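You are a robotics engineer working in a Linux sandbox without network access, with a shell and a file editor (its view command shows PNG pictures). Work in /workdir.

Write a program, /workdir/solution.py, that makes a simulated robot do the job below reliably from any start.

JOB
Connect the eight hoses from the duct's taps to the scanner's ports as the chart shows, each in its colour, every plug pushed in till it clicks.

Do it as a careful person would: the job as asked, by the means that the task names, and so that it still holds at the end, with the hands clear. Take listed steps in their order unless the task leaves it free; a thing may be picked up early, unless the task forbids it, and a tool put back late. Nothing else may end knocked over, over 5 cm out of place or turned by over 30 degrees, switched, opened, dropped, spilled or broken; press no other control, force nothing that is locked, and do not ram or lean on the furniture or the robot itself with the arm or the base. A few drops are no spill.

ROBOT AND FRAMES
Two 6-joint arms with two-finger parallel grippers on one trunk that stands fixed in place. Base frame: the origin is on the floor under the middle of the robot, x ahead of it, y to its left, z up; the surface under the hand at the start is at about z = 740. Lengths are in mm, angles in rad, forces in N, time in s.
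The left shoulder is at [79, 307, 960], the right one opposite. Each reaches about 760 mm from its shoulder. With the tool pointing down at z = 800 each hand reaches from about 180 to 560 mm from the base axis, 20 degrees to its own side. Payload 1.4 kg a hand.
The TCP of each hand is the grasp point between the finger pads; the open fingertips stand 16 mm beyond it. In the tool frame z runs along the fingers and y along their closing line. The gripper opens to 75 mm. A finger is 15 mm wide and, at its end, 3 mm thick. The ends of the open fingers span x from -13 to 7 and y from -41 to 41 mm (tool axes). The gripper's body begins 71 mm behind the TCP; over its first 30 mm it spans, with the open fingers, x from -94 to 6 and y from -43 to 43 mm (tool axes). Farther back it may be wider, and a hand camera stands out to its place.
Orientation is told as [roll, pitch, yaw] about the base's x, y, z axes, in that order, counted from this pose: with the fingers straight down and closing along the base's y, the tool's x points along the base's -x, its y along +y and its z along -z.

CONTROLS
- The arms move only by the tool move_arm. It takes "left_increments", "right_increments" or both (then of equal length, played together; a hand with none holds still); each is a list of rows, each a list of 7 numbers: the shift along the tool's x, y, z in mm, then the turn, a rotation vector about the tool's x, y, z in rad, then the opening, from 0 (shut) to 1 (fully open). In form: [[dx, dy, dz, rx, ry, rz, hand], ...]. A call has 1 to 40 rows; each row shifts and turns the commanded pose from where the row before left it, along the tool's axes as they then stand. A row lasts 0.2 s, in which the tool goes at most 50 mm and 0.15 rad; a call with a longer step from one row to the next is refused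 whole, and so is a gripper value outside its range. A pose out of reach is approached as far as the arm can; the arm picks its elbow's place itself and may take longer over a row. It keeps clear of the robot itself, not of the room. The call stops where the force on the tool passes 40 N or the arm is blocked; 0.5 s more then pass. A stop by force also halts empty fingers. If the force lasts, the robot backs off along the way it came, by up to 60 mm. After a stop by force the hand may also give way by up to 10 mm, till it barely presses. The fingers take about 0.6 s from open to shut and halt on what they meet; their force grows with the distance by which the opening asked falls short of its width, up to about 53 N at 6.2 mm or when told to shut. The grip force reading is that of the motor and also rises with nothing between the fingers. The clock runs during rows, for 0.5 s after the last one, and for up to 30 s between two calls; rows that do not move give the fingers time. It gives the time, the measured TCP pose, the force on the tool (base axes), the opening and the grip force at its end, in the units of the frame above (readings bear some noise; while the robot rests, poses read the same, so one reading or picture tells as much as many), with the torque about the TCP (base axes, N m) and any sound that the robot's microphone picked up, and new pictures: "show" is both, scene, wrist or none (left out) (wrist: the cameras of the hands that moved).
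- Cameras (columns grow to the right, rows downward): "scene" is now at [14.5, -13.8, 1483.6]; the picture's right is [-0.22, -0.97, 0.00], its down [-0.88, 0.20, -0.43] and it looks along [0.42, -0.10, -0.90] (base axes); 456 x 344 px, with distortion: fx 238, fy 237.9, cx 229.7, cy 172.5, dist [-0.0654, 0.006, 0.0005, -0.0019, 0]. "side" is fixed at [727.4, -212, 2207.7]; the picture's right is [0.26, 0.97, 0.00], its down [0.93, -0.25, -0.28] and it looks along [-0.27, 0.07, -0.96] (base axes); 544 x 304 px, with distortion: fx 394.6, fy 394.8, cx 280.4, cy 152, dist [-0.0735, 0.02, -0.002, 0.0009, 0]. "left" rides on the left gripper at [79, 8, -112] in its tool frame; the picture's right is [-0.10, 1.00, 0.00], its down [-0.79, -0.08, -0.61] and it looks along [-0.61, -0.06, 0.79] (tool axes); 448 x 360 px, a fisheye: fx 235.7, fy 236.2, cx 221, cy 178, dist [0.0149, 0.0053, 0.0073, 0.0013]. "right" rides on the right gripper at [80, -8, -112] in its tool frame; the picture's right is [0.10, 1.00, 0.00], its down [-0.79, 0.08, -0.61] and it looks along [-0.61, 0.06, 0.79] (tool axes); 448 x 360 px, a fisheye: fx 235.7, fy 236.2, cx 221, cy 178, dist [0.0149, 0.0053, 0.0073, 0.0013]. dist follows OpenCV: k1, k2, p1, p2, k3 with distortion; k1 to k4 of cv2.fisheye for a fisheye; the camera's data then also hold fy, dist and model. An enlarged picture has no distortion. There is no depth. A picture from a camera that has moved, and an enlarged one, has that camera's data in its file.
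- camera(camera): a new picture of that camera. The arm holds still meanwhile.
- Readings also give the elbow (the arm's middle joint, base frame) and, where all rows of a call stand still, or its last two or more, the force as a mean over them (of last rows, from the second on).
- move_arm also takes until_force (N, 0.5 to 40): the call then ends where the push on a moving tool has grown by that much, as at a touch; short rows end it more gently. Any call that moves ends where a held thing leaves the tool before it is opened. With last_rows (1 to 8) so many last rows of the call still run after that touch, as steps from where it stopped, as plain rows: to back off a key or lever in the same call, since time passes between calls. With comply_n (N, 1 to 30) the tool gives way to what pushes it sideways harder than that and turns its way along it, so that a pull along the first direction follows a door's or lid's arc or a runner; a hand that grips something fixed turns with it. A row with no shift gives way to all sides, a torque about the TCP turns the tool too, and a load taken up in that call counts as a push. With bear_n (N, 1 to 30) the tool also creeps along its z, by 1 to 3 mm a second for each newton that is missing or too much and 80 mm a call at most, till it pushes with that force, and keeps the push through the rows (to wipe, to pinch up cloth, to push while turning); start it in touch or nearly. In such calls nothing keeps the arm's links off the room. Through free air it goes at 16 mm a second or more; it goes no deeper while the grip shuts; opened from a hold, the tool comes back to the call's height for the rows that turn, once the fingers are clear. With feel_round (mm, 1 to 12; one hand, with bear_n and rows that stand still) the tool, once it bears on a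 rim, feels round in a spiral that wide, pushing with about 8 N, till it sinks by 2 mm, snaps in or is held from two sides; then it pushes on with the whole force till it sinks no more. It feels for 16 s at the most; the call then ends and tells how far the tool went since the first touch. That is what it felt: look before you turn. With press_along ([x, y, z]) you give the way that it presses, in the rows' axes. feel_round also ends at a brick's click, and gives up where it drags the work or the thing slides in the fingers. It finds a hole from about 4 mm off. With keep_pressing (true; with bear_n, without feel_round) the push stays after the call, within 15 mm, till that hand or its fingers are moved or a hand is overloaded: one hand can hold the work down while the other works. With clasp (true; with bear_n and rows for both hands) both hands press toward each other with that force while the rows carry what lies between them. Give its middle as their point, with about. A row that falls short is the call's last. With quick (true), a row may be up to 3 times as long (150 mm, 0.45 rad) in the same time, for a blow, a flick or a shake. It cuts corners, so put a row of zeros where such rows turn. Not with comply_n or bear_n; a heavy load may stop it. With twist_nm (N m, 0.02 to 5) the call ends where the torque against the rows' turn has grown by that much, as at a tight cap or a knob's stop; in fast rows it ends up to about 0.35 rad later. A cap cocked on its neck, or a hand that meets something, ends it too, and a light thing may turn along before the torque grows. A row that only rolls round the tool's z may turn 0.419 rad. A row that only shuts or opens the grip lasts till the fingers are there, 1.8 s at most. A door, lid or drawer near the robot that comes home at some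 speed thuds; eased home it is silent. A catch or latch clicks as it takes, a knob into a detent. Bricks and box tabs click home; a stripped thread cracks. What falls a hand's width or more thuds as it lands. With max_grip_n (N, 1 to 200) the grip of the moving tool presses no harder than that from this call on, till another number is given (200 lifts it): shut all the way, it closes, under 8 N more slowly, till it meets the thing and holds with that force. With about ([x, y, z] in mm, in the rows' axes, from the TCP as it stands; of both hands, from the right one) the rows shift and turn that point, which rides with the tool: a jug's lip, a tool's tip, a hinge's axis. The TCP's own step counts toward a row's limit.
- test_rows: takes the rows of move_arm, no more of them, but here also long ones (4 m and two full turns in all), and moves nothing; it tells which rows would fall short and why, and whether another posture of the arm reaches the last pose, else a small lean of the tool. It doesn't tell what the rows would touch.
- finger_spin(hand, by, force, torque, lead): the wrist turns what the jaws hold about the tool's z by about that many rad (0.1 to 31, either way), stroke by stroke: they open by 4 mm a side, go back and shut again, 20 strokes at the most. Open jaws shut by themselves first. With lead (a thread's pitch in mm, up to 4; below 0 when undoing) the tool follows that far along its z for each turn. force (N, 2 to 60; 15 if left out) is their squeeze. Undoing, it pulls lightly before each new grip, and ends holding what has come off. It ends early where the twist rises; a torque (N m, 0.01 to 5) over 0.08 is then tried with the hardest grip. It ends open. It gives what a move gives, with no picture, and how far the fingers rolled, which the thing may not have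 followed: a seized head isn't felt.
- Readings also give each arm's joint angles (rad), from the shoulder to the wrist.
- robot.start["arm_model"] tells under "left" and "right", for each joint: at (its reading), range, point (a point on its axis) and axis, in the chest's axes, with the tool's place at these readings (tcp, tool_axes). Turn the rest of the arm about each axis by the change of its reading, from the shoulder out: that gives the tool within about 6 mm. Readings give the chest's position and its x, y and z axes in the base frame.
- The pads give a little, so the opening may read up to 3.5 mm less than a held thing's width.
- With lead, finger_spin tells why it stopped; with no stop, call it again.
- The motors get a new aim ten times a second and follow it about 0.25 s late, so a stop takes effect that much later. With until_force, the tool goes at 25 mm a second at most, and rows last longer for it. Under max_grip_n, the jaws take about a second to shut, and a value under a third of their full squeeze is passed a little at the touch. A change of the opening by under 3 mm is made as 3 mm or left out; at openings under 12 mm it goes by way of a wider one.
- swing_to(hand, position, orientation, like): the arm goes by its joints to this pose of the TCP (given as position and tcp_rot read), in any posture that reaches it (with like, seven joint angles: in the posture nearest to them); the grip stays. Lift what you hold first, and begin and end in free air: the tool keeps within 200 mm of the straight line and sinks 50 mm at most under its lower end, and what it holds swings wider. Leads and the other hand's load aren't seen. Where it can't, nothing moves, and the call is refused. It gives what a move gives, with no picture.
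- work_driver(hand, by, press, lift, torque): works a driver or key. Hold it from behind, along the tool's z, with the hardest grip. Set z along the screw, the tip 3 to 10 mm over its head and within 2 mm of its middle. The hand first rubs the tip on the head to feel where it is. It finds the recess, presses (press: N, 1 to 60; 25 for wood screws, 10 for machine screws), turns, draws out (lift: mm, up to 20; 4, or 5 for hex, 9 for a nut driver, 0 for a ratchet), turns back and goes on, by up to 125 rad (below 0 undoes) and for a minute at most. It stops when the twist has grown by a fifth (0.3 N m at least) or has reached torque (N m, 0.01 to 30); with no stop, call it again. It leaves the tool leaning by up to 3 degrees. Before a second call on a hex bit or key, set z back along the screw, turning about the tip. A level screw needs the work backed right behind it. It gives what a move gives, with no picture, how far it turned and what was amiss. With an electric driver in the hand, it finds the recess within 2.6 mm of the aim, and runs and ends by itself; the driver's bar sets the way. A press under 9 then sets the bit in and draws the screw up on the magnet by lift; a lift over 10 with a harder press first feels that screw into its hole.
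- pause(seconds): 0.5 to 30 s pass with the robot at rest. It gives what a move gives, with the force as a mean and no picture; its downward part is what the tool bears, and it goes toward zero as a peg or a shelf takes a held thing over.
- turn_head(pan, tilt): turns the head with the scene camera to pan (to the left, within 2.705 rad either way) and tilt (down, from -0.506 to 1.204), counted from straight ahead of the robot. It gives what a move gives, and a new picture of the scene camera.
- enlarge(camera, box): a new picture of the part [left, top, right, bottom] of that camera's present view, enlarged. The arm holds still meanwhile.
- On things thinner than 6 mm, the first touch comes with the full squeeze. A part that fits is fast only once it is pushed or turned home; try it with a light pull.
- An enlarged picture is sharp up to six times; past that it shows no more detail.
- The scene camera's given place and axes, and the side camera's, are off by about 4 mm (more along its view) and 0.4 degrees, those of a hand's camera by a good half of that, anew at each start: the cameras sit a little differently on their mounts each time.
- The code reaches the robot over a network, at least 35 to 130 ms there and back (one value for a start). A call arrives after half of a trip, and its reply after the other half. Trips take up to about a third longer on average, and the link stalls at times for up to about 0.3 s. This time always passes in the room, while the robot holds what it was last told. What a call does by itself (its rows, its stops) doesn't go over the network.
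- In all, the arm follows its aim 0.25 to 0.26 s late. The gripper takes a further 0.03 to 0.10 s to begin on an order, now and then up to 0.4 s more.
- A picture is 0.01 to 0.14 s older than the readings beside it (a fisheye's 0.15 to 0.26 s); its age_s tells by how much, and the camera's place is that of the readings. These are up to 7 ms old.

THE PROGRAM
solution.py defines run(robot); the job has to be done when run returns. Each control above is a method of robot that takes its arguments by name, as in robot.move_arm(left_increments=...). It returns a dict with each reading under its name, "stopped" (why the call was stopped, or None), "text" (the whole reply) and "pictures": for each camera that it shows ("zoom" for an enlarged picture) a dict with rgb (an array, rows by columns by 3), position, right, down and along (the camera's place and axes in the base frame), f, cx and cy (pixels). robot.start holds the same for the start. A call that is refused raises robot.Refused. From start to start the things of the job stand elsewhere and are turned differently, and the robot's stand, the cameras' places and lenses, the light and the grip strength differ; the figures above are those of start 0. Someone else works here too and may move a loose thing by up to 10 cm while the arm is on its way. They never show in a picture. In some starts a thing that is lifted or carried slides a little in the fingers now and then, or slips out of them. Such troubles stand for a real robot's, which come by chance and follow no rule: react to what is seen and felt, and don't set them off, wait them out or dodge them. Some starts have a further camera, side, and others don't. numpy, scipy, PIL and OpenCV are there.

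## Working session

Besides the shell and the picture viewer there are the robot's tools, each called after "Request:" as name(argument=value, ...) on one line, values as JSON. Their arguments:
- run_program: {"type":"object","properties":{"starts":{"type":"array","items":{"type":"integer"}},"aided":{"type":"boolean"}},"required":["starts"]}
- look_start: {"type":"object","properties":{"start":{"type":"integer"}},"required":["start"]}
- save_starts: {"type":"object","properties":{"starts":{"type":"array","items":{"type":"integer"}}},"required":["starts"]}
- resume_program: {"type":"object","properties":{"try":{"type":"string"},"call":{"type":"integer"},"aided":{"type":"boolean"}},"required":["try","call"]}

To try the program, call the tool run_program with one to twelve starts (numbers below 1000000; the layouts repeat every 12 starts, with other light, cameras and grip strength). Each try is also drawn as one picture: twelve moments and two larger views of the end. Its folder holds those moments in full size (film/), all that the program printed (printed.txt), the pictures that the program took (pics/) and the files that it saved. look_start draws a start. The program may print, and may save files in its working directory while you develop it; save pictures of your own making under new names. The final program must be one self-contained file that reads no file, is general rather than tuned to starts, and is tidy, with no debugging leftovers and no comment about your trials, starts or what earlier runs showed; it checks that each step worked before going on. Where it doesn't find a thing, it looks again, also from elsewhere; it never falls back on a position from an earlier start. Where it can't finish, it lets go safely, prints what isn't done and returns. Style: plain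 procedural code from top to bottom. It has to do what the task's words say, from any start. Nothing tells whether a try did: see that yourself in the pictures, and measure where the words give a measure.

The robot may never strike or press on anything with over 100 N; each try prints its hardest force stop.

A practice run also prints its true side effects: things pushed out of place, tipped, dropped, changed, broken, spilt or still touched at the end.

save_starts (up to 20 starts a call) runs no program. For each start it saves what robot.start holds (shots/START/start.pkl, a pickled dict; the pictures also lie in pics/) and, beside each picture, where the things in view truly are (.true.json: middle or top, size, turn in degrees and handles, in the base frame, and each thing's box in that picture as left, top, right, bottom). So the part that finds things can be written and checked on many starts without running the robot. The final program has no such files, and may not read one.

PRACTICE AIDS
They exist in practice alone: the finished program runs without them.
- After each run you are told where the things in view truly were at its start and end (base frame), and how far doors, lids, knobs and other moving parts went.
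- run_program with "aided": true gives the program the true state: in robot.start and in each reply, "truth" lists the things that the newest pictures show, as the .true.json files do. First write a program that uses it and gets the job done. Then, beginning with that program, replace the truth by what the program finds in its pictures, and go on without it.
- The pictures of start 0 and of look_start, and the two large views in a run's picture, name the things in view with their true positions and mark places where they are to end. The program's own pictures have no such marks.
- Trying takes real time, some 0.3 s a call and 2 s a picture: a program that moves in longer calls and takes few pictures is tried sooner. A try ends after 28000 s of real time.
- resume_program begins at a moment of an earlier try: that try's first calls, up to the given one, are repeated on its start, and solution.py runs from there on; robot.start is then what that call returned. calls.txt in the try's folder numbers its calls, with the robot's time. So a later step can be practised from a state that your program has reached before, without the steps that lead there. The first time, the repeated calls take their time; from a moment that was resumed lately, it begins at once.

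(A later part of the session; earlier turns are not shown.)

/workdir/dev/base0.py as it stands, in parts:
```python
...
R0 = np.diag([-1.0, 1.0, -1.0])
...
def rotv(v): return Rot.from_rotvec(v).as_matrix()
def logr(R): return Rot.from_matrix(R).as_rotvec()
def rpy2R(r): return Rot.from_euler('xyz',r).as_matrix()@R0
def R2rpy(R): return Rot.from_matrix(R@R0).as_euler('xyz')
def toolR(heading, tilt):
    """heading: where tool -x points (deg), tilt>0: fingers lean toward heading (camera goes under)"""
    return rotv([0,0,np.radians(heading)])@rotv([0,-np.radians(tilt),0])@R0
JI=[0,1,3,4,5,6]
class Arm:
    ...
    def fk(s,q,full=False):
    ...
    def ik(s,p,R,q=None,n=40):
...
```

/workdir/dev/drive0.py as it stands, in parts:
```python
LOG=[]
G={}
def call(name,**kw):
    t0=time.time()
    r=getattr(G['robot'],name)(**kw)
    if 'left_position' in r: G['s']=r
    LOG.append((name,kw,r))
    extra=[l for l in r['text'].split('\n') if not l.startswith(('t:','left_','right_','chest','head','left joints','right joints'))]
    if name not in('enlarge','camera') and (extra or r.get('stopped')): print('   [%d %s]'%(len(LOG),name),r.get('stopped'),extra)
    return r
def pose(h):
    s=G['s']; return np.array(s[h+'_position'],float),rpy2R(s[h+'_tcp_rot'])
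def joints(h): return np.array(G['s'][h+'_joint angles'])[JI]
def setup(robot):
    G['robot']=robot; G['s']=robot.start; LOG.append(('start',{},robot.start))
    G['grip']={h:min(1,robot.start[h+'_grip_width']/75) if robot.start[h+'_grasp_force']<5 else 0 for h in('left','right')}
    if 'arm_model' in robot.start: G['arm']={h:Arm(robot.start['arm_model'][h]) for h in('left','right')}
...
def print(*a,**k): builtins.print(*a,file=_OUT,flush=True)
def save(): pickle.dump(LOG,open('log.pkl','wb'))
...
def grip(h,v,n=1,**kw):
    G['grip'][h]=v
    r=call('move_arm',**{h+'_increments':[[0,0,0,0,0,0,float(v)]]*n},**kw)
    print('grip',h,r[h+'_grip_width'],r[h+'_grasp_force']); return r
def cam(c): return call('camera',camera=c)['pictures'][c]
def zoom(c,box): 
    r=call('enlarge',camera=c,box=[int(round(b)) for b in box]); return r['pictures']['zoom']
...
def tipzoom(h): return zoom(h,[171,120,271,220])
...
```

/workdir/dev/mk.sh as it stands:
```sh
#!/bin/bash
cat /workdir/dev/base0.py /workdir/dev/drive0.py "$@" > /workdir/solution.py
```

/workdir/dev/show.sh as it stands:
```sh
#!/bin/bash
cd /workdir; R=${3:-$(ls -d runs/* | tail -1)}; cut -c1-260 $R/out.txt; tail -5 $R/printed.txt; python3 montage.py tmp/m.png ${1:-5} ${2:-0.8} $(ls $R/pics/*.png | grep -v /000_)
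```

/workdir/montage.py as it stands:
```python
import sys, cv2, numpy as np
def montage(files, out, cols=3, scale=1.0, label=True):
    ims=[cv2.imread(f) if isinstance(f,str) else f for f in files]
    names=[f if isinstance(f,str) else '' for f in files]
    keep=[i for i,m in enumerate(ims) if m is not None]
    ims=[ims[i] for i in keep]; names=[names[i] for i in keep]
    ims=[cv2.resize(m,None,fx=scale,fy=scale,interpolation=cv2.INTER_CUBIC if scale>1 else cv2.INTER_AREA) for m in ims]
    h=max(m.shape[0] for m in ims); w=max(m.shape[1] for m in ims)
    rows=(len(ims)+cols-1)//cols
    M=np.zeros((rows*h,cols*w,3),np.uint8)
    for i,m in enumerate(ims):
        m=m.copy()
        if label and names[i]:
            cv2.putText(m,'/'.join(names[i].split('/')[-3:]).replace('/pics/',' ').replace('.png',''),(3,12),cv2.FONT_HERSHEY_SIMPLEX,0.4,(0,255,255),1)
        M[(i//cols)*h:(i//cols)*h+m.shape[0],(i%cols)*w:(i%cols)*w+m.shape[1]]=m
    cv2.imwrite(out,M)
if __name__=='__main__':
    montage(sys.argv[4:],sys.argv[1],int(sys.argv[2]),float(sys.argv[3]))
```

View /workdir/tmp/m.png

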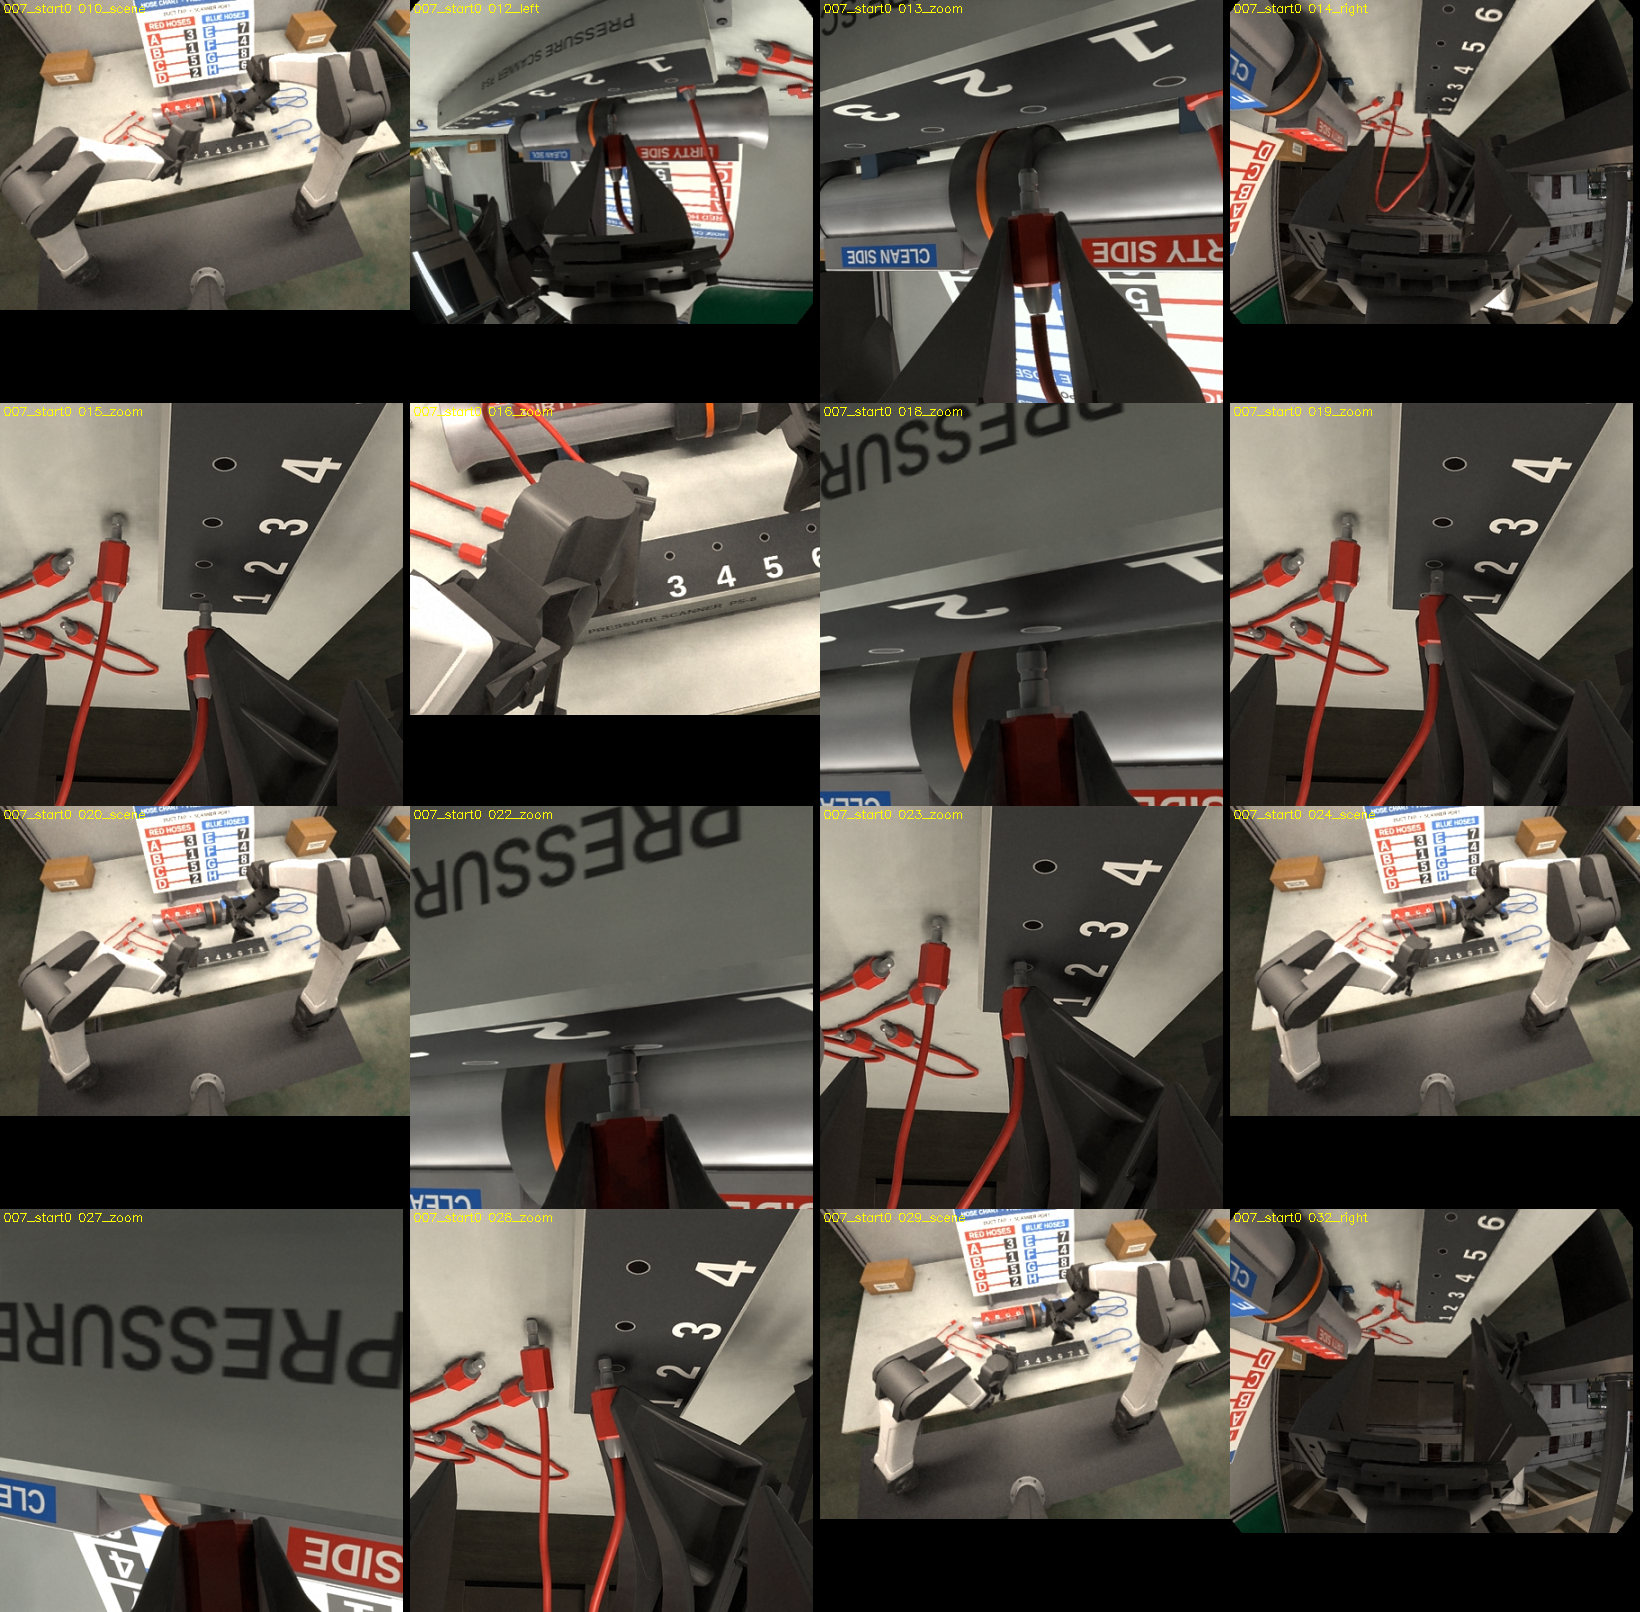

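View /workdir/tmp/m2.png

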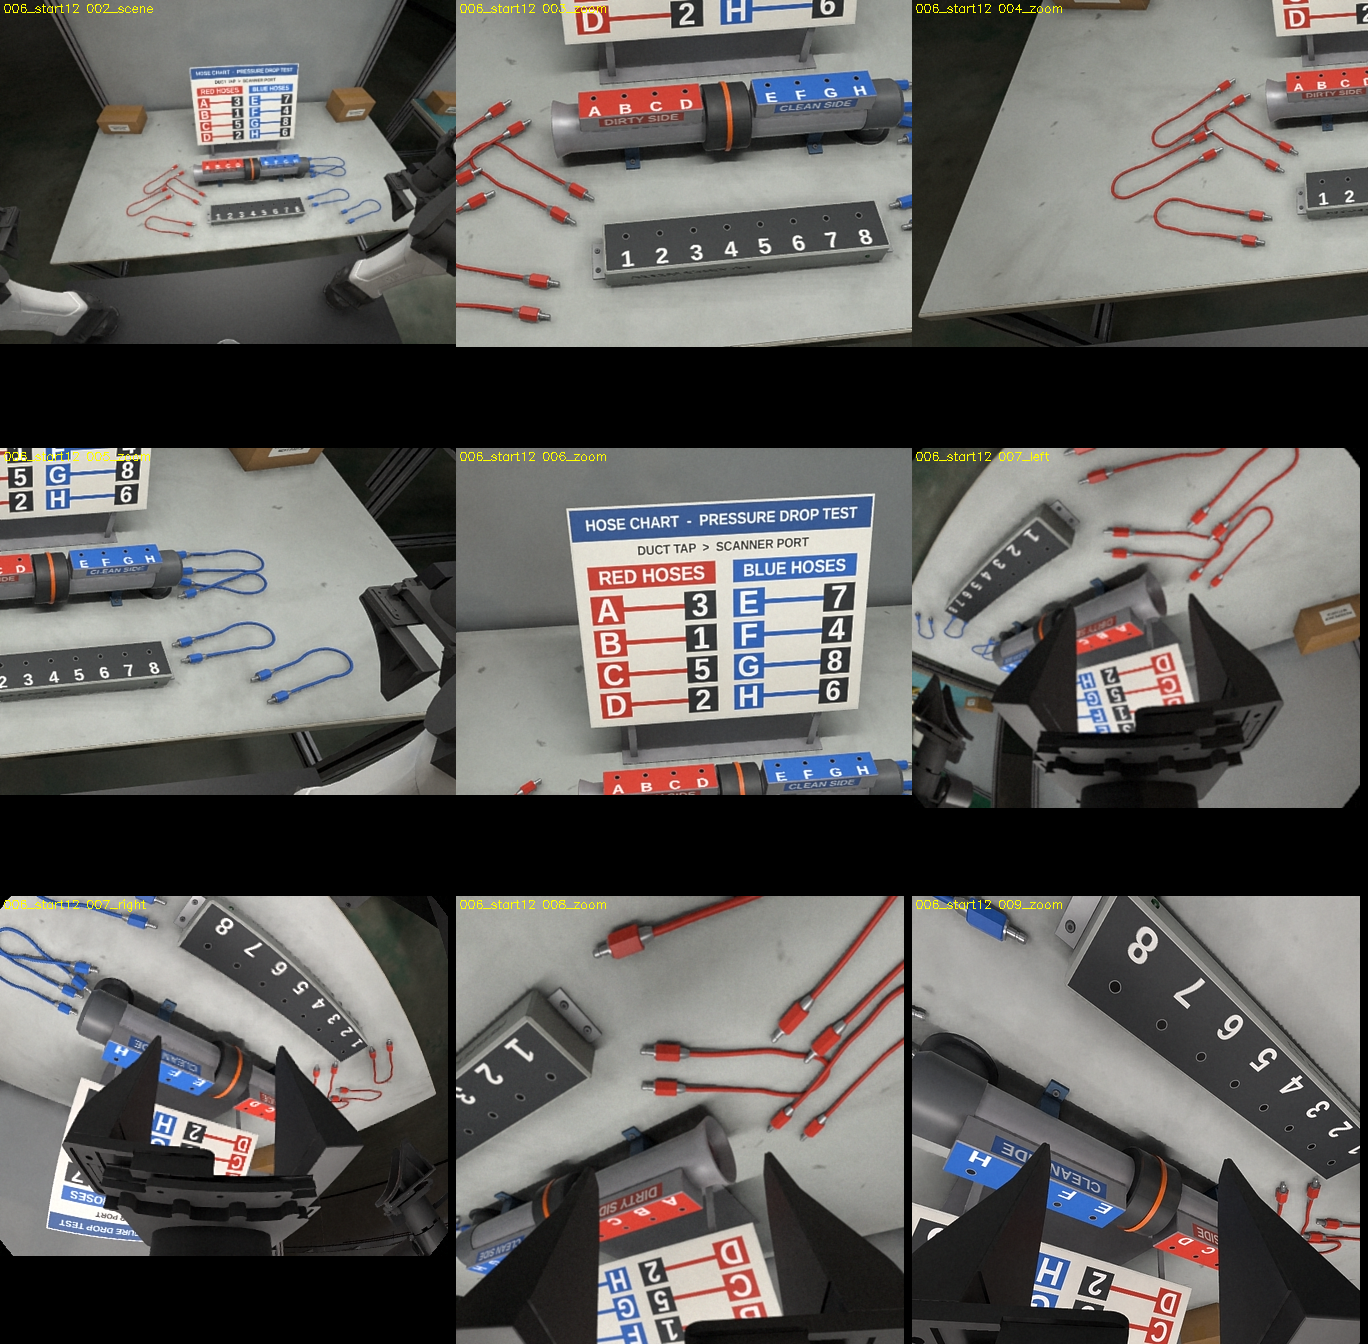

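```bash
cd /workdir; cat > dev/t7.py <<'E'
import sys; sys.path.insert(0,'dev')
from base0 import *
for run in ['008_start0','008_start5']:
    L=pickle.load(open(f'runs/{run}/log.pkl','rb'))
    A=Arm(L[0][2]['arm_model']['left'])
    X=[];Y=[];Q=[]
    for n,kw,r in L[1:]:
        if 'left_increments' not in kw: continue
        p=np.array(r['left_position']);R=rpy2R(r['left_tcp_rot'])
        q,ok=A.ik(p,R,np.array(r['left_joint angles'])[JI])
        pp,RR,P,Ax=A.fk(q,True)
        J=np.c_[np.cross(Ax,pp-P)/1000,Ax]
        tau=J@np.r_[r['left_force'],r['left_torque']]
        X.append(r['qc']-q);Y.append(tau);Q.append(q)
    X=np.array(X);Y=np.array(Y)
    for j in range(6):
        a=np.polyfit(X[:,j],Y[:,j],1); print(run,j,'K',a.round(3),'res(rad)',(np.std(np.polyval(a,X[:,j])-Y[:,j])/abs(a[0])).round(4),'range',X[:,j].min().round(3),X[:,j].max().round(3))
    if run=='008_start0':
        for i in range(len(X)): print(i,np.round(X[i]*1000).astype(int),np.round(1000*(Q[i]-Q[i-1])).astype(int),Y[i])
E
python3 dev/t7.py
```

```text
008_start0 0 K [-51.82   0.06] res(rad) 0.0055 range -0.022 0.01
008_start0 1 K [-13.93  -0.19] res(rad) 0.1034 range -0.011 0.178
008_start0 2 K [-7.84  0.03] res(rad) 0.057 range -0.022 0.087
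008_start0 3 K [-3.37  0.04] res(rad) 0.0963 range -0.183 0.02
008_start0 4 K [-9.08 -0.1 ] res(rad) 0.0137 range -0.017 0.079
008_start0 5 K [-5.6   0.05] res(rad) 0.0086 range -0.036 0.013
0 [ -9  -4   5  -5 -17 -11] [  67 -435  -15  528  -99 -267] [-0.08 -0.24 -0.34 -0.09  0.04  0.01]
1 [  2  14   5 -12 -15  13] [   -6   284   349 -1056  -242   168] [ 0.25 -0.47  0.01  0.12 -0.18  0.06]
2 [  1  13   4 -13 -11  11] [ 1  1  1  1 -4  2] [ 0.16 -0.43 -0.4  -0.14 -0.1  -0.02]
3 [  1  13   4 -12 -11  11] [0 0 0 0 0 0] [ 0.12 -0.27 -0.31 -0.11 -0.06 -0.02]
4 [ -1   6  -3   3 -13   9] [ 2  0  1 -2  2  3] [-0.2  -0.13 -0.23 -0.14  0.09 -0.04]
5 [  0  -1  -8  12 -11  10] [ 0  0 -1  4 -1 -1] [-0.12  0.28  0.53  0.24  0.09 -0.01]
6 [ -1  -7 -14  14 -14   8] [ 1 -2 -1 11  2  2] [ 0.13  0.16  0.13  0.03 -0.   -0.02]
7 [  0 -11 -13  15 -12   9] [-1 -2 -8 13 -2 -1] [ 0.26  0.19  0.43  0.21 -0.08  0.01]
8 [  0  -9 -14  14 -11   9] [ 0 -8 -6 14  0  0] [-0.08  0.34  0.43  0.16  0.1  -0.05]
9 [ -1  -3  -8   1 -12   9] [ 0  0  1 -1  0  0] [ 0.14 -0.27 -0.19 -0.05 -0.1   0.03]
10 [ -1   4  -1  -8 -12   8] [ 0  0  0 -4  0  1] [ 0.03 -0.12 -0.24 -0.09  0.01 -0.  ]
11 [  2   9   5  -7 -10   9] [ -2   2   0 -14  -2  -2] [ 0.16 -0.3  -0.12  0.02 -0.12  0.08]
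12 [  1  11   8  -9 -10   9] [  1   4   4 -12   1   1] [-0.04 -0.4  -0.52 -0.21 -0.   -0.02]
13 [  0  10   7  -9 -11   8] [  1   9   7 -13   1   0] [ 0.04 -0.35 -0.21 -0.02 -0.1   0.03]
14 [ 1 10  2 -9 -9 10] [ 1  5 -1 -1  0  0] [-0.1  -0.25 -0.37 -0.15  0.02 -0.02]
15 [ 2 10 -4 -4 -9  8] [ 1  5  1 -5  1  3] [ 0.32 -0.17  0.06  0.09 -0.18  0.06]
16 [ 5 10 -8 -8 -6 11] [-1  5 -2  3 -1 -1] [ 0.22  0.04  0.63  0.4  -0.15  0.1 ]
17 [  5   8 -12  -7  -6  10] [ 1  7 -1 -2  2  3] [-0.08 -0.16  0.45  0.33 -0.07  0.08]
18 [ 4  4 -9 -3 -5  8] [-1 -1  2 -4 -3  0] [-0.15  0.04  0.46  0.26  0.05 -0.01]
19 [ 2 -1 -4 -1 -8  5] [ 0  0  1 -1  1  2] [ 0.17  0.02  0.04  0.01 -0.05  0.02]
20 [  1  -6   1   1 -11   3] [ 0  0  0 -1  2  0] [ 0.13 -0.01 -0.08 -0.07  0.   -0.03]
21 [  1 -10   8  -3 -10   4] [-3  0 -2  4 -2 -2] [-0.02 -0.08 -0.61 -0.37  0.09 -0.06]
22 [ -2  -7   4   2 -13   0] [-1 -1  2 -3  0  1] [ 0.03 -0.16 -0.21 -0.07 -0.    0.02]
23 [ -4  -5   3   0 -12   0] [-2  0 -3  5 -4 -4] [-0.33  0.06 -0.32 -0.19  0.17 -0.01]
24 [ -5  -3   0   4 -15  -2] [-4  0  0 -1 -1 -2] [ 0.39  0.17  0.13  0.06 -0.15  0.06]
25 [ -5   0  -5   9 -15  -3] [-5 -1  2 -2 -3 -3] [ 0.23 -0.07 -0.11 -0.06 -0.09  0.01]
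26 [ 0 -3  0  4 -9  2] [ 0  1 -1  2 -2 -1] [-0.18  0.24  0.12  0.02  0.11 -0.02]
27 [ 2 -6  2  1 -6  6] [2 0 0 0 0 0] [-0.26  0.05 -0.1  -0.06  0.13 -0.02]
28 [ 4 -8  5  0 -4  7] [ 3  0  0 -1  2  3] [-0.46 -0.13 -0.57 -0.31  0.19 -0.07]
29 [ 6 -9  5 -1 -2  9] [ 2 -1  3 -3  1  2] [-0.55 -0.1  -0.6  -0.34  0.28 -0.07]
30 [  5 -11 -12  16  -1   8] [   1 -108 -133  244   -1    1] [ 0.23  0.4   0.82  0.42 -0.08  0.02]
31 [  4 -10 -12  15  -2   7] [ 1 -1  0  1  1  1] [ 0.09  0.57  0.37  0.06  0.04 -0.02]
32 [  4 -11 -11  13   0   9] [-1  1 -1  2 -2 -2] [0.13 0.55 0.67 0.25 0.02 0.  ]
33 [  4   9  11 -11  -2   8] [   0   91  128 -236    1    1] [-0.3  -0.18 -0.01  0.06  0.03 -0.  ]
34 [ 5  8 11 -9 -1  9] [-1  0  0 -2 -1 -1] [ 0.16 -0.47 -0.64 -0.29 -0.1  -0.01]
35 [ -6  17 -22  20  -5   6] [ -42  113 -331  544  373   95] [ 0.34  0.45  1.03  0.58 -0.14  0.06]
36 [-3 17  2 -3 -5  8] [  -3  228  174 -403    0   -2] [-0.   -0.68 -0.88 -0.39 -0.05 -0.02]
37 [-4 17  5 -7 -6  8] [  0  29   7 -34   1   0] [-0.09 -0.51 -0.22  0.01  0.   -0.01]
38 [-2 15  5 -7 -5  7] [ -2  31   7 -37  -1   0] [ 0.2   0.04  0.33  0.23 -0.14  0.05]
39 [-2 17  2 -5 -5  7] [  0  30  10 -39   0   0] [ 0.11 -0.56 -0.36 -0.07 -0.12  0.04]
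40 [-2 15  3 -2 -5  7] [  0  33   3 -38   0   0] [ 0.43 -0.35 -0.33 -0.12 -0.23  0.01]
41 [ -1  35   4 -24  -4   8] [ -1  12   2 -14  -1  -1] [ 0.24 -2.01 -0.01  0.38 -0.23  0.05]
42 [ -1  67   5 -57  -3   6] [ 0  2 -1 -1 -1  1] [-0.28 -3.7   0.24  0.84 -0.21  0.05]
43 [  2  99   4 -88   4   7] [-3  2  0 -3 -6 -1] [-0.64 -6.78  0.2   1.32 -0.13  0.05]
44 [   3  122    3 -118    5   -1] [-1 12 -1 -2 -2  8] [-0.48 -8.89 -0.23  1.37 -0.12  0.13]
45 [   4  170    4 -163   14   -6] [ -1 -13  -5  13  -8   6] [-0.26 -1.07 -0.59 -0.15  0.06  0.03]
46 [  -7  176  -12 -152   15  -15] [-10   1  -2   4 -11 -11] [ 0.25 -0.6   0.67  0.52 -0.17  0.11]
47 [ -12  178  -15 -159   36  -21] [-15   5 -15  23 -30 -12] [ 0.9  -0.4   1.07  0.75 -0.47  0.18]
48 [ -16  177  -15 -169   60  -27] [-16   8 -19  27 -33 -12] [ 1.32 -1.5  -0.01  0.28 -0.72  0.24]
49 [ -22  176  -14 -183   79  -36] [-13   9 -22  31 -28  -9] [ 1.75 -1.2   0.84  0.8  -0.95  0.34]
50 [  10   69   87 -162   14    6] [  47 -358 -135  460  102   31] [ 0.11  0.61  0.67  0.21 -0.04  0.01]
008_start5 0 K [-35.1    0.01] res(rad) 0.0082 range -0.014 0.013
008_start5 1 K [-20.3   -0.16] res(rad) 0.0626 range -0.014 0.198
008_start5 2 K [-9.23  0.01] res(rad) 0.0544 range -0.012 0.094
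008_start5 3 K [-3.41 -0.01] res(rad) 0.0934 range -0.222 0.005
008_start5 4 K [-8.67 -0.11] res(rad) 0.0159 range -0.027 0.089
008_start5 5 K [-7.8   0.08] res(rad) 0.0068 range -0.037 0.014
```

```bash
cd /workdir; cat > dev/mot0.py <<'E'
CMD={}
KJ=np.array([80,80,80,10,10,10.]); DJ=np.array([.008,.011,.012,.012,.012,.011])
def qnow(h): return G['arm'][h].ik(*pose(h),joints(h))[0]
def jac(h,q,pt=None):
    p,R,P,A=G['arm'][h].fk(q,True)
    return np.c_[np.cross(A,(p if pt is None else pt)-P)/1000,A]
def send(T,n=None,step=30,turn=0.12,**kw):
    W={h:logr(CMD[h][1].T@T[h][1]) for h in T}
    n=max([n or 1]+[int(max(np.ceil(np.linalg.norm(T[h][0]-CMD[h][0])/step),np.ceil(np.linalg.norm(W[h])/turn))) for h in T])
    a={h+'_increments':[[float(x) for x in [*((CMD[h][1]@rotv(W[h]*i/n)).T@(T[h][0]-CMD[h][0])/n),*(W[h]/n),G['grip'][h]]] for i in range(n)] for h in T}
    r=call('move_arm',**a,**kw)
    for h in T: CMD[h]=pose(h) if r['stopped'] else (np.array(T[h][0],float),T[h][1])
    return r
def servo(h,p,R,F=None,pt=None,n=None,say=True,**kw):
    A=G['arm'][h]; p=np.array(p,float); q=qnow(h); qt,ok=A.ik(p,R,q); qc=A.ik(*CMD[h],q)[0]
    dq=qt-q; lag=qc-q-G.get('ff'+h,0)
    lead=np.where((lag*dq>0)&(abs(lag)>0.6*DJ)&(abs(dq)<0.1),np.clip(lag,-2*DJ,2*DJ),np.sign(dq)*DJ*0.9)
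    lead=np.where(abs(dq)<0.001,np.clip(lag,-DJ,DJ)*0.7,lead)
    ff=0 if F is None else jac(h,qt,pt)[:,:3]@np.array(F,float)/KJ
    G['ff'+h]=ff
    r=send({h:A.fk(qt+lead+ff)},n=n,**kw)
    pp,RR=pose(h)
    if say: print('servo',h[0],p,'err',pp-p,np.degrees(logr(RR@R.T)).round(1),'dq',np.round(1000*(qnow(h)-qt)).astype(int),'F',r[h+'_force'],'w',r[h+'_grip_width'],'t',r['t'])
    return r
def start(robot):
    setup(robot)
    if 'arm_model' not in robot.start: G['arm']={h:Arm(AM[h]) for h in AM}
    for h in('left','right'): CMD[h]=(pose(h)[0],R0.copy() if robot.start['t']<0.01 else pose(h)[1])
def tp(i):
    t=[t for t in LOG[-1][2]['truth'] if 'plug' in t['name']][i]
    a=np.radians(t['yaw']+90); b=np.radians(t['tilt'])
    return np.array(t['centre'],float),np.array([np.cos(a)*np.sin(b),np.sin(a)*np.sin(b),-np.cos(b)])
def fine(h,p,R,k=3,tol=0.5):
    for i in range(k):
        servo(h,p,R)
        if np.linalg.norm(pose(h)[0]-p)<tol: break
E
python3 - <<'E'
import pickle
s=pickle.load(open('/workdir/shots/0/start.pkl','rb'))
open('/workdir/dev/mot0.py','a').write('AM='+repr(s['arm_model'])+'\n')
print(s['arm_model']['left'])
E
cat > dev/e6.py <<'E'
def run(robot):
    start(robot); h='left'
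    R=toolR(74,-35); P=np.array([354,104,747.])
    G['grip']['left']=0.45
    send({'right':(np.array([250,-400,1000.]),toolR(0,0)),'left':(np.array([330,200,900.]),toolR(40,-10))})
    servo(h,P-R[:,2]*10+[0,0,40],R)
    fine(h,P-R[:,2]*9+[0,0,5],R)
    grip('left',0); tipzoom(h)
    servo(h,P+[0,0,200],R)
    H=np.array([386.3,-46.5,780]); R=toolR(-30,55)
    servo(h,H+[0,0,130],R)
    servo('right',[400,-180,880],toolR(90,45))
    servo(h,H+[0,0,65],R); cam('scene'); c,a=tp(1); print(c,a)
    R=rotv(np.cross(a,[0,0,-1]))@pose(h)[1]
    fine(h,H+[0,0,55],R); cam('scene'); c,a=tp(1); print(c,a)
    p=pose(h)[0]+H+[0,0,6]-(c+a*22.5)
    fine(h,p,R,4); cam('scene'); c,a=tp(1); print(c,a,c+a*22.5)
    zoom('left',[181,80,261,160]); zoom('right',[180,90,260,170])
    print('CMD',[(k,CMD[k][0].tolist(),R2rpy(CMD[k][1]).tolist()) for k in CMD])
    save()
E
bash dev/mk.sh dev/mot0.py dev/e6.py
```

```text
{'at': [-0.36198, 0.1131, 0.0, 1.616, 1.40761, 1.57935, -0.35954], 'range': [[-2.58309, 3.01942], [-1.53589, 2.05949], [0.0, 0.0], [0.03491, 3.05433], [-1.53589, 1.53589], [0.03491, 3.10669], [-2.05949, 2.05949]], 'point': [[60.0, 300.0, -40.9], [78.7, 307.1, 0.0], [78.7, 307.1, 0.0], [106.6, 317.6, 262.3], [341.7, 406.6, 282.9], [379.0, 420.8, 209.1], [342.1, 407.1, 173.6]], 'axis': [[0.0, 0.0, -1.0], [-0.3541, 0.9352, 0.0], [0.0, 0.0, 0.0], [-0.3541, 0.9352, 0.0], [-0.3541, 0.9352, 0.0], [0.9352, 0.3541, 0.0048], [-0.0015, -0.0096, 1.0]], 'slides': [False, False, False, False, False, False, False], 'tcp': [298.3, 408.3, 42.5], 'tool_axes': [[-1.0, -0.0024, -0.0016], [-0.0024, 1.0, 0.0096], [0.0015, 0.0096, -1.0]]}
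```

Request:
run_program(starts=[0], aided=true)

```text
start 0: the program ran to its end; ended at 25 s after 23 calls; force stops 0; side effects: red test hose b is still touched; picture: runs/009_start0/film.png
truly, at the start (base frame, mm): red test hose middle [361.0, 207.0, 744.0]; red hose plug middle [313.0, 116.0, 747.0], turned 165.0 degrees; red hose plug middle [354.0, 104.0, 747.0], turned 164.0 degrees; red test hose middle [519.0, 147.0, 744.0]; red hose plug middle [442.0, 79.0, 747.0], turned 143.0 degrees; red hose plug middle [476.0, 54.0, 747.0], turned 143.0 degrees; red test hose middle [452.0, 288.0, 744.0]; red hose plug middle [477.0, 189.0, 747.0], turned -153.0 degrees; red hose plug middle [516.0, 208.0, 747.0], turned -153.0 degrees; red test hose middle [552.0, 238.0, 745.0]; red hose plug middle [591.0, 142.0, 747.0], turned -147.0 degrees; red hose plug middle [630.0, 171.0, 747.0], turned -143.0 degrees; blue test hose middle [347.0, -593.0, 744.0]; blue hose plug middle [300.0, -502.0, 747.0], turned 16.0 degrees; blue hose plug middle [340.0, -490.0, 747.0], turned 16.0 degrees; blue test hose middle [416.0, -480.0, 744.0]
truly, at the end (base frame, mm): red test hose middle [431.0, 2.0, 876.0]; red hose plug middle [430.0, -3.0, 762.0], turned 50.0 degrees; red hose plug middle [387.0, -46.0, 808.0], turned 63.0 degrees; red test hose middle [519.0, 147.0, 744.0]; red hose plug middle [442.0, 79.0, 747.0], turned 144.0 degrees; red hose plug middle [476.0, 54.0, 747.0], turned 143.0 degrees; red test hose middle [452.0, 288.0, 744.0]; red hose plug middle [477.0, 189.0, 747.0], turned -153.0 degrees; red hose plug middle [516.0, 208.0, 747.0], turned -153.0 degrees; red test hose middle [552.0, 238.0, 745.0]; red hose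 plug middle [591.0, 142.0, 747.0], turned -147.0 degrees; red hose plug middle [630.0, 171.0, 747.0], turned -143.0 degrees; blue test hose middle [347.0, -593.0, 744.0]; blue hose plug middle [300.0, -502.0, 747.0], turned 16.0 degrees; blue hose plug middle [340.0, -490.0, 747.0], turned 16.0 degrees; blue test hose middle [416.0, -480.0, 744.0]
```

```bash
cd /workdir; bash dev/show.sh 3 1.0
```

```text
servo l [355.58 109.51 795.19] err [-0.68  1.79 -2.29] [0.8 0.  0. ] dq [ 0  0  3 -1 14  2] F [-0.9, 0.5, 1.3] w 33.6 t 4.1
servo l [355.42 108.96 759.37] err [ 1.08 -0.06  0.33] [-0.1 -0.2  0.1] dq [-1 -1  0 -3 -1  1] F [-2.4, 0.5, 1.4] w 33.6 t 5.1
servo l [355.42 108.96 759.37] err [-0.42  0.94 -0.77] [0.1 0.3 0.1] dq [-2  3 -1  4  0  0] F [-0.7, -0.2, 1.1] w 33.6 t 5.9
servo l [355.42 108.96 759.37] err [ 1.58  0.04 -0.27] [-0.1 -0.2 -0. ] dq [-1  3 -5 -1  0 -2] F [-0.5, 0.5, -0.7] w 33.6 t 6.6
grip left 15.0 53.0
servo l [354. 104. 947.] err [-1.6 -0.9 -3.2] [0.3 0.7 0.2] dq [ 4  4  7 -3  2 10] F [0.2, 0.4, -1.9] w 15.0 t 9.6
servo l [386.3 -46.5 910. ] err [-0.5  1.3  4.2] [-0.  -0.6  0.2] dq [  3 -13   4   3  11  -2] F [0.6, -0.8, 0.6] w 15.0 t 14.0
servo r [ 400. -180.  880.] err [-4.9  1.5 -3.9] [ 0.4 -0.1  0.3] dq [  3  -8  31 -22  -7  -3] F [-1.0, 0.6, -0.5] w 75.0 t 17.6
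servo l [386.3 -46.5 845. ] err [ 0.4  3.2 -5.9] [0.4 0.5 0.2] dq [-6 11  5 -5 -4  0] F [0.1, -0.2, 1.7] w 15.0 t 18.7
[391. -52. 838.] [-0.03  0.02 -1.  ]
servo l [386.3 -46.5 835. ] err [ 0.9  3.7 -5.2] [1.2 0.1 0.2] dq [ -3  11  -1   4   7 -10] F [0.6, -0.1, 0.9] w 15.0 t 19.8
servo l [386.3 -46.5 835. ] err [-2.3  0.  -4.7] [ 0.4  0.3 -0.4] dq [ 3 10  3 -3 -3 -2] F [0.6, 0.7, -1.0] w 15.0 t 20.5
servo l [386.3 -46.5 835. ] err [ 1.6  4.3 -3.9] [0.7 0.3 0.7] dq [-6  7  0  5  7  1] F [-0.3, 0.9, -1.3] w 15.0 t 21.4
[393. -50. 829.] [-0.03  0.02 -1.  ]
servo l [381.91 -39.04 810.59] err [-3.21  1.84 -5.49] [ 1.   0.3 -0.8] dq [  3   8   7  -3  -4 -13] F [0.6, 0.4, 1.1] w 15.0 t 22.4
servo l [381.91 -39.04 810.59] err [ 0.19  4.64 -4.99] [0.7 0.3 0.6] dq [-4  9  5 -1  8  1] F [-0.9, -0.8, -0.4] w 15.0 t 23.2
servo l [381.91 -39.04 810.59] err [-0.31 -0.56 -1.29] [ 0.7 -0.1 -0.5] dq [  2   4  -6   8  -1 -12] F [0.0, 0.4, -0.5] w 15.0 t 24.0
servo l [381.91 -39.04 810.59] err [ 0.79  1.84 -1.39] [-0.1  0.   0.1] dq [-5  3  5 -9 -3  0] F [0.2, -2.0, -0.7] w 15.0 t 24.7
[387. -46. 808.] [-0.05  0.02 -1.  ] [385.95 -45.47 785.53]
CMD [('left', [383.9962201824556, -38.778666937266394, 818.644585142925], [-0.03242473030203041, -1.0024630870663558, -0.48637735317813613]), ('right', [397.31951933833136, -176.16974602413683, 875.2201130404029], [0.0054530638215678495, -0.7951948372599258, 1
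```

View /workdir/tmp/m.png

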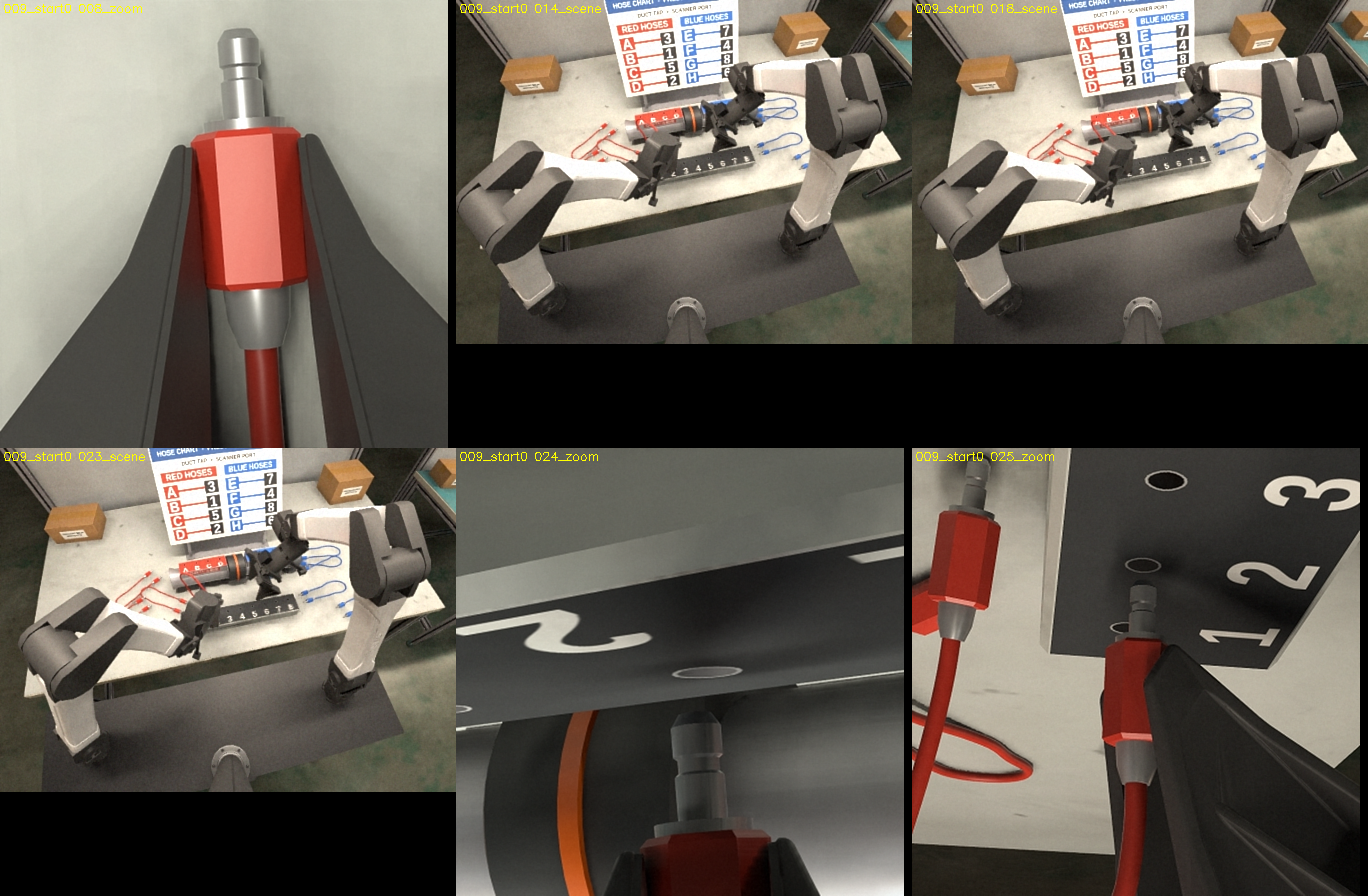

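```bash
cd /workdir; cat > dev/lag.py <<'E'
import sys; sys.path.insert(0,'/workdir/dev')
from base0 import *
L=pickle.load(open(sys.argv[1]+'/log.pkl','rb')); h=sys.argv[2]
AM=pickle.load(open('/workdir/shots/0/start.pkl','rb'))['arm_model']
A=Arm(L[0][2].get('arm_model',AM)[h]); r=L[0][2]
cp=np.array(r[h+'_position']);cR=R0.copy(); q0=None
for i,(n,kw,r) in enumerate(L):
    if h+'_position' not in r: continue
    for w in kw.get(h+'_increments',[]): cp=cp+cR@np.array(w[:3]); cR=cR@rotv(w[3:6])
    if n=='swing_to' and kw['hand']==h: cp=np.array(kw['position'],float); cR=rpy2R(kw['orientation'])
    p=np.array(r[h+'_position']);R=rpy2R(r[h+'_tcp_rot'])
    q,ok=A.ik(p,R,np.array(r[h+'_joint angles'])[JI]); qc,ok=A.ik(cp,cR,q)
    if q0 is None: q0=q
    print(i,n[:5],'lag',np.round(1000*(qc-q)).astype(int),'moved',np.round(1000*(q-q0)).astype(int),cp-p,r['stopped'] or '')
    if r['stopped']: cp,cR=p,R
    q0=q
E
python3 dev/lag.py runs/009_start0 left
```

```text
0 start lag [-5  5 -5  6 -9 -6] moved [0 0 0 0 0 0] [0. 0. 0.] 
1 move_ lag [  4  11   6  -6 -14   3] moved [ 521  182  214 -287 -127 1211] [-1.6 -3.2 -3.6] 
2 move_ lag [  7  10   8  -9 -25   8] moved [  31  347  202 -589 -476  614] [-4.08 -4.48 -1.06] 
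3 move_ lag [  8  11 -10  -7 -23   5] moved [   1  109   -2 -115  -15    1] [ 1.58 -5.58  1.01] 
4 move_ lag [ 8  4 -6  7 -9  3] moved [-2  4  0  7  1 -1] [-1.24 -3.37  0.68] 
5 move_ lag [  9 -13   1 -10  -6   5] moved [ 1  0 -4 -5 -1 -2] [ 2.46 -4.19  4.56] 
6 move_ lag [  7 -12   0  -6  -7   0] moved [ 2 -1  1 -4  2  4] [ 2.06 -3.59  4.66] 
8 move_ lag [  3 -15 -17  14 -10   0] moved [  19 -436 -205  645    0   26] [ 1.4  -2.27  9.79] 
9 move_ lag [  4  -2   7 -13   0  -8] moved [  692   -47   238 -1181   924 -1272] [-1.07 -1.19  0.34] 
10 move_ lag [  4  -2   6 -12   1  -7] moved [ 0  0  2 -1  0 -1] [-0.77 -1.19  0.64] 
11 move_ lag [-1 -1  6 -6 -7  9] moved [ -10  181   94 -257  -14    4] [-1.26 -0.11 -0.86] 
13 move_ lag [ 10  -1  12 -14   4   0] moved [  8  31  23 -74  25 -15] [-4.07 -1.67 -0.78] 
14 move_ lag [  7 -20   6 -11  -8  12] moved [  6  -2   3  -7 -10   8] [-2.24 -5.7   8.67] 
15 move_ lag [ -1 -27 -11   6   4  11] moved [-9 -3 -2  8 10  3] [ 4.47 -4.43 15.15] 
17 move_ lag [ 5  2  4 -8 -6  3] moved [   5   58   60 -118  -14  -16] [-2.47 -2.18 -0.73] 
18 move_ lag [ -3 -19 -15  12   3   8] moved [-7  0 -2  1 12 14] [ 5.41 -4.13 11.32] 
19 move_ lag [  5 -25  -8   4 -10   2] moved [  6  -4 -12   9  -8 -13] [ 0.83 -7.79 12.55] 
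20 move_ lag [ -2 -25   6  -2  -4  10] moved [ -7  -2  11 -16  -3  11] [ 1.3  -1.58  9.44] 
```

```bash
cd /workdir; cat > dev/t8.py <<'E'
import sys; sys.path.insert(0,'/workdir/dev')
from base0 import *
L=pickle.load(open('runs/008_start0/log.pkl','rb')); h='left'
A=Arm(L[0][2]['arm_model'][h]); qq=None
for i,(n,kw,r) in enumerate(L[3:32]):
    if h+'_position' not in r: continue
    qr=np.array(r[h+'_joint angles'])[JI]; p,R=A.fk(qr)
    if qq is not None: print(i,np.round(1000*(qr-qq)).astype(int),np.round(1000*(r['qc']-qr)).astype(int),r[h+'_position'],np.array(r[h+'_position'])-p,np.round(1000*logr(rpy2R(r[h+'_tcp_rot'])@R.T),1))
    qq=qr
E
python3 dev/t8.py
```

```text
1 [ 0  2  0  0 -1  3] [  1  12   4 -13 -12  11] [449.8, 382.5, 904.1] [ 0.17 -0.23  0.63] [ 0.3 -1.9 -1.1]
2 [0 0 0 0 0 0] [  1  12   4 -13 -12  11] [449.8, 382.5, 904.0] [ 0.17 -0.23  0.53] [ 0.3 -1.9 -1.1]
3 [2 0 0 0 0 2] [ -1   5  -2   0 -12   9] [450.0, 382.1, 903.9] [0.24 0.24 0.43] [ 1.3 -2.2  0.9]
4 [0 0 0 4 0 0] [ -1  -2  -9  10 -12   9] [449.5, 381.9, 903.6] [0.42 0.32 0.67] [ 1.4 -3.2 -0.4]
5 [ 0 -2 -2  9  0  0] [ -1  -7 -13  14 -12   9] [448.1, 381.3, 903.0] [-0.15  0.06 -0.14] [0.4 0.8 1.5]
6 [ 0 -4 -5 12  0  0] [ -1 -10 -15  16 -12   9] [448.3, 381.3, 904.9] [0.4  0.2  0.16] [-0.3 -0.2  0.2]
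7 [ 0 -7 -7 14  0  0] [ -1  -9 -15  15 -12   9] [448.0, 381.2, 908.1] [0.09 0.1  0.22] [-0.3 -0.2  0.2]
8 [0 0 0 0 0 0] [ -1  -3  -8   1 -12   9] [448.1, 381.2, 907.9] [0.19 0.1  0.02] [-0.3 -0.2  0.2]
9 [ 0  0  0 -4  0  0] [ -1   4  -1  -8 -12   9] [448.4, 381.3, 908.2] [-0.19 -0.08 -0.22] [-1.4  1.2  0.8]
10 [ -2   2   0 -12   0   0] [  1   9   5  -9 -12   9] [450.6, 383.0, 909.6] [0.24 0.04 0.28] [-0.2 -2.2 -1.1]
11 [  0   5   3 -14   0   0] [  1  10   9  -9 -12   9] [451.2, 383.1, 908.1] [-0.41 -0.38 -0.23] [-1.6  0.8 -0.7]
12 [  0   9   9 -12   0   2] [  1   9   6 -10 -12   7] [451.0, 382.6, 904.2] [ 0.5  -0.35  0.74] [ 1.4 -2.8 -2.3]
13 [ 2  4  0 -4  0  0] [  1  10   1  -7 -10   9] [451.2, 382.2, 902.9] [ 0.07 -0.16  0.38] [-0.1 -0.1 -1.5]
14 [ 2  5  0 -1  0  1] [ 1 10 -4 -6 -9  9] [451.5, 381.8, 901.3] [0.32 0.31 0.51] [-0.1 -2.1  0.8]
15 [ 0  5 -2  0  0  0] [ 3 10 -8 -6 -8 10] [451.1, 381.9, 899.7] [-0.4   0.27  0.08] [-1.3  0.3  0.1]
16 [ 0  7 -2 -2  0  2] [  5   7 -11  -5  -6  10] [451.4, 381.6, 897.6] [-0.61 -0.16 -0.37] [-1.1  2.2  0.2]
17 [0 0 0 0 0 0] [ 3  2 -6 -4 -8  8] [451.4, 381.5, 897.8] [-0.61 -0.26 -0.17] [-2.1 -0.7 -0.8]
18 [0 0 2 0 0 0] [ 1 -2 -2 -4 -9  7] [451.4, 381.7, 897.8] [-0.01  0.18  0.52] [-1.3 -2.5  1.2]
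19 [-2 -2  0  0  0  0] [  1  -5   3  -4 -10   5] [451.5, 382.1, 897.8] [ 0.14 -0.25 -0.23] [-1.  -1.1  0.9]
20 [-2  0  0  0 -2  0] [  1 -10   8  -3 -10   4] [451.2, 383.0, 898.2] [-0.02  0.19  0.07] [ 0.3 -0.5  0.3]
21 [-1  0  0  0 -2  0] [ -2  -8   5   0 -11   0] [451.1, 383.2, 898.2] [-0.05  0.32 -0.03] [ 1.2 -0.9  1.8]
22 [-2  0  0  0 -2 -2] [ -5  -6   2   2 -12  -1] [451.0, 383.5, 898.6] [-0.03  0.07  0.27] [ 0.4  0.3 -0.5]
23 [-4  0  0  0 -1 -3] [ -5  -4  -1   5 -14  -2] [450.8, 385.1, 898.7] [0.05 0.14 0.31] [ 0.  -0.1  0.4]
24 [-5  0  0  0 -4 -4] [ -4  -1  -4   8 -14  -2] [450.3, 386.5, 898.7] [-0.12  0.06  0.11] [ 0.4 -0.4  1.1]
25 [0 0 0 0 0 0] [  0  -4  -1   5 -10   2] [450.4, 386.1, 898.7] [-0.02 -0.34  0.11] [-0.7 -0.  -1.5]
26 [4 0 0 0 0 0] [ 0 -6  2  3 -7  6] [450.5, 385.4, 898.7] [-0.26  0.52  0.11] [-0.7 -0.   0.5]
27 [1 0 0 0 0 2] [ 4 -8  5  0 -4  7] [450.9, 384.5, 898.7] [0.08 0.1  0.11] [ 0.9 -0.6  0.3]
28 [2 0 2 0 0 2] [  6 -10   6  -3  -1   9] [450.6, 383.4, 898.4] [0.24 0.11 0.5 ] [ 1.6 -2.4  0.7]
```

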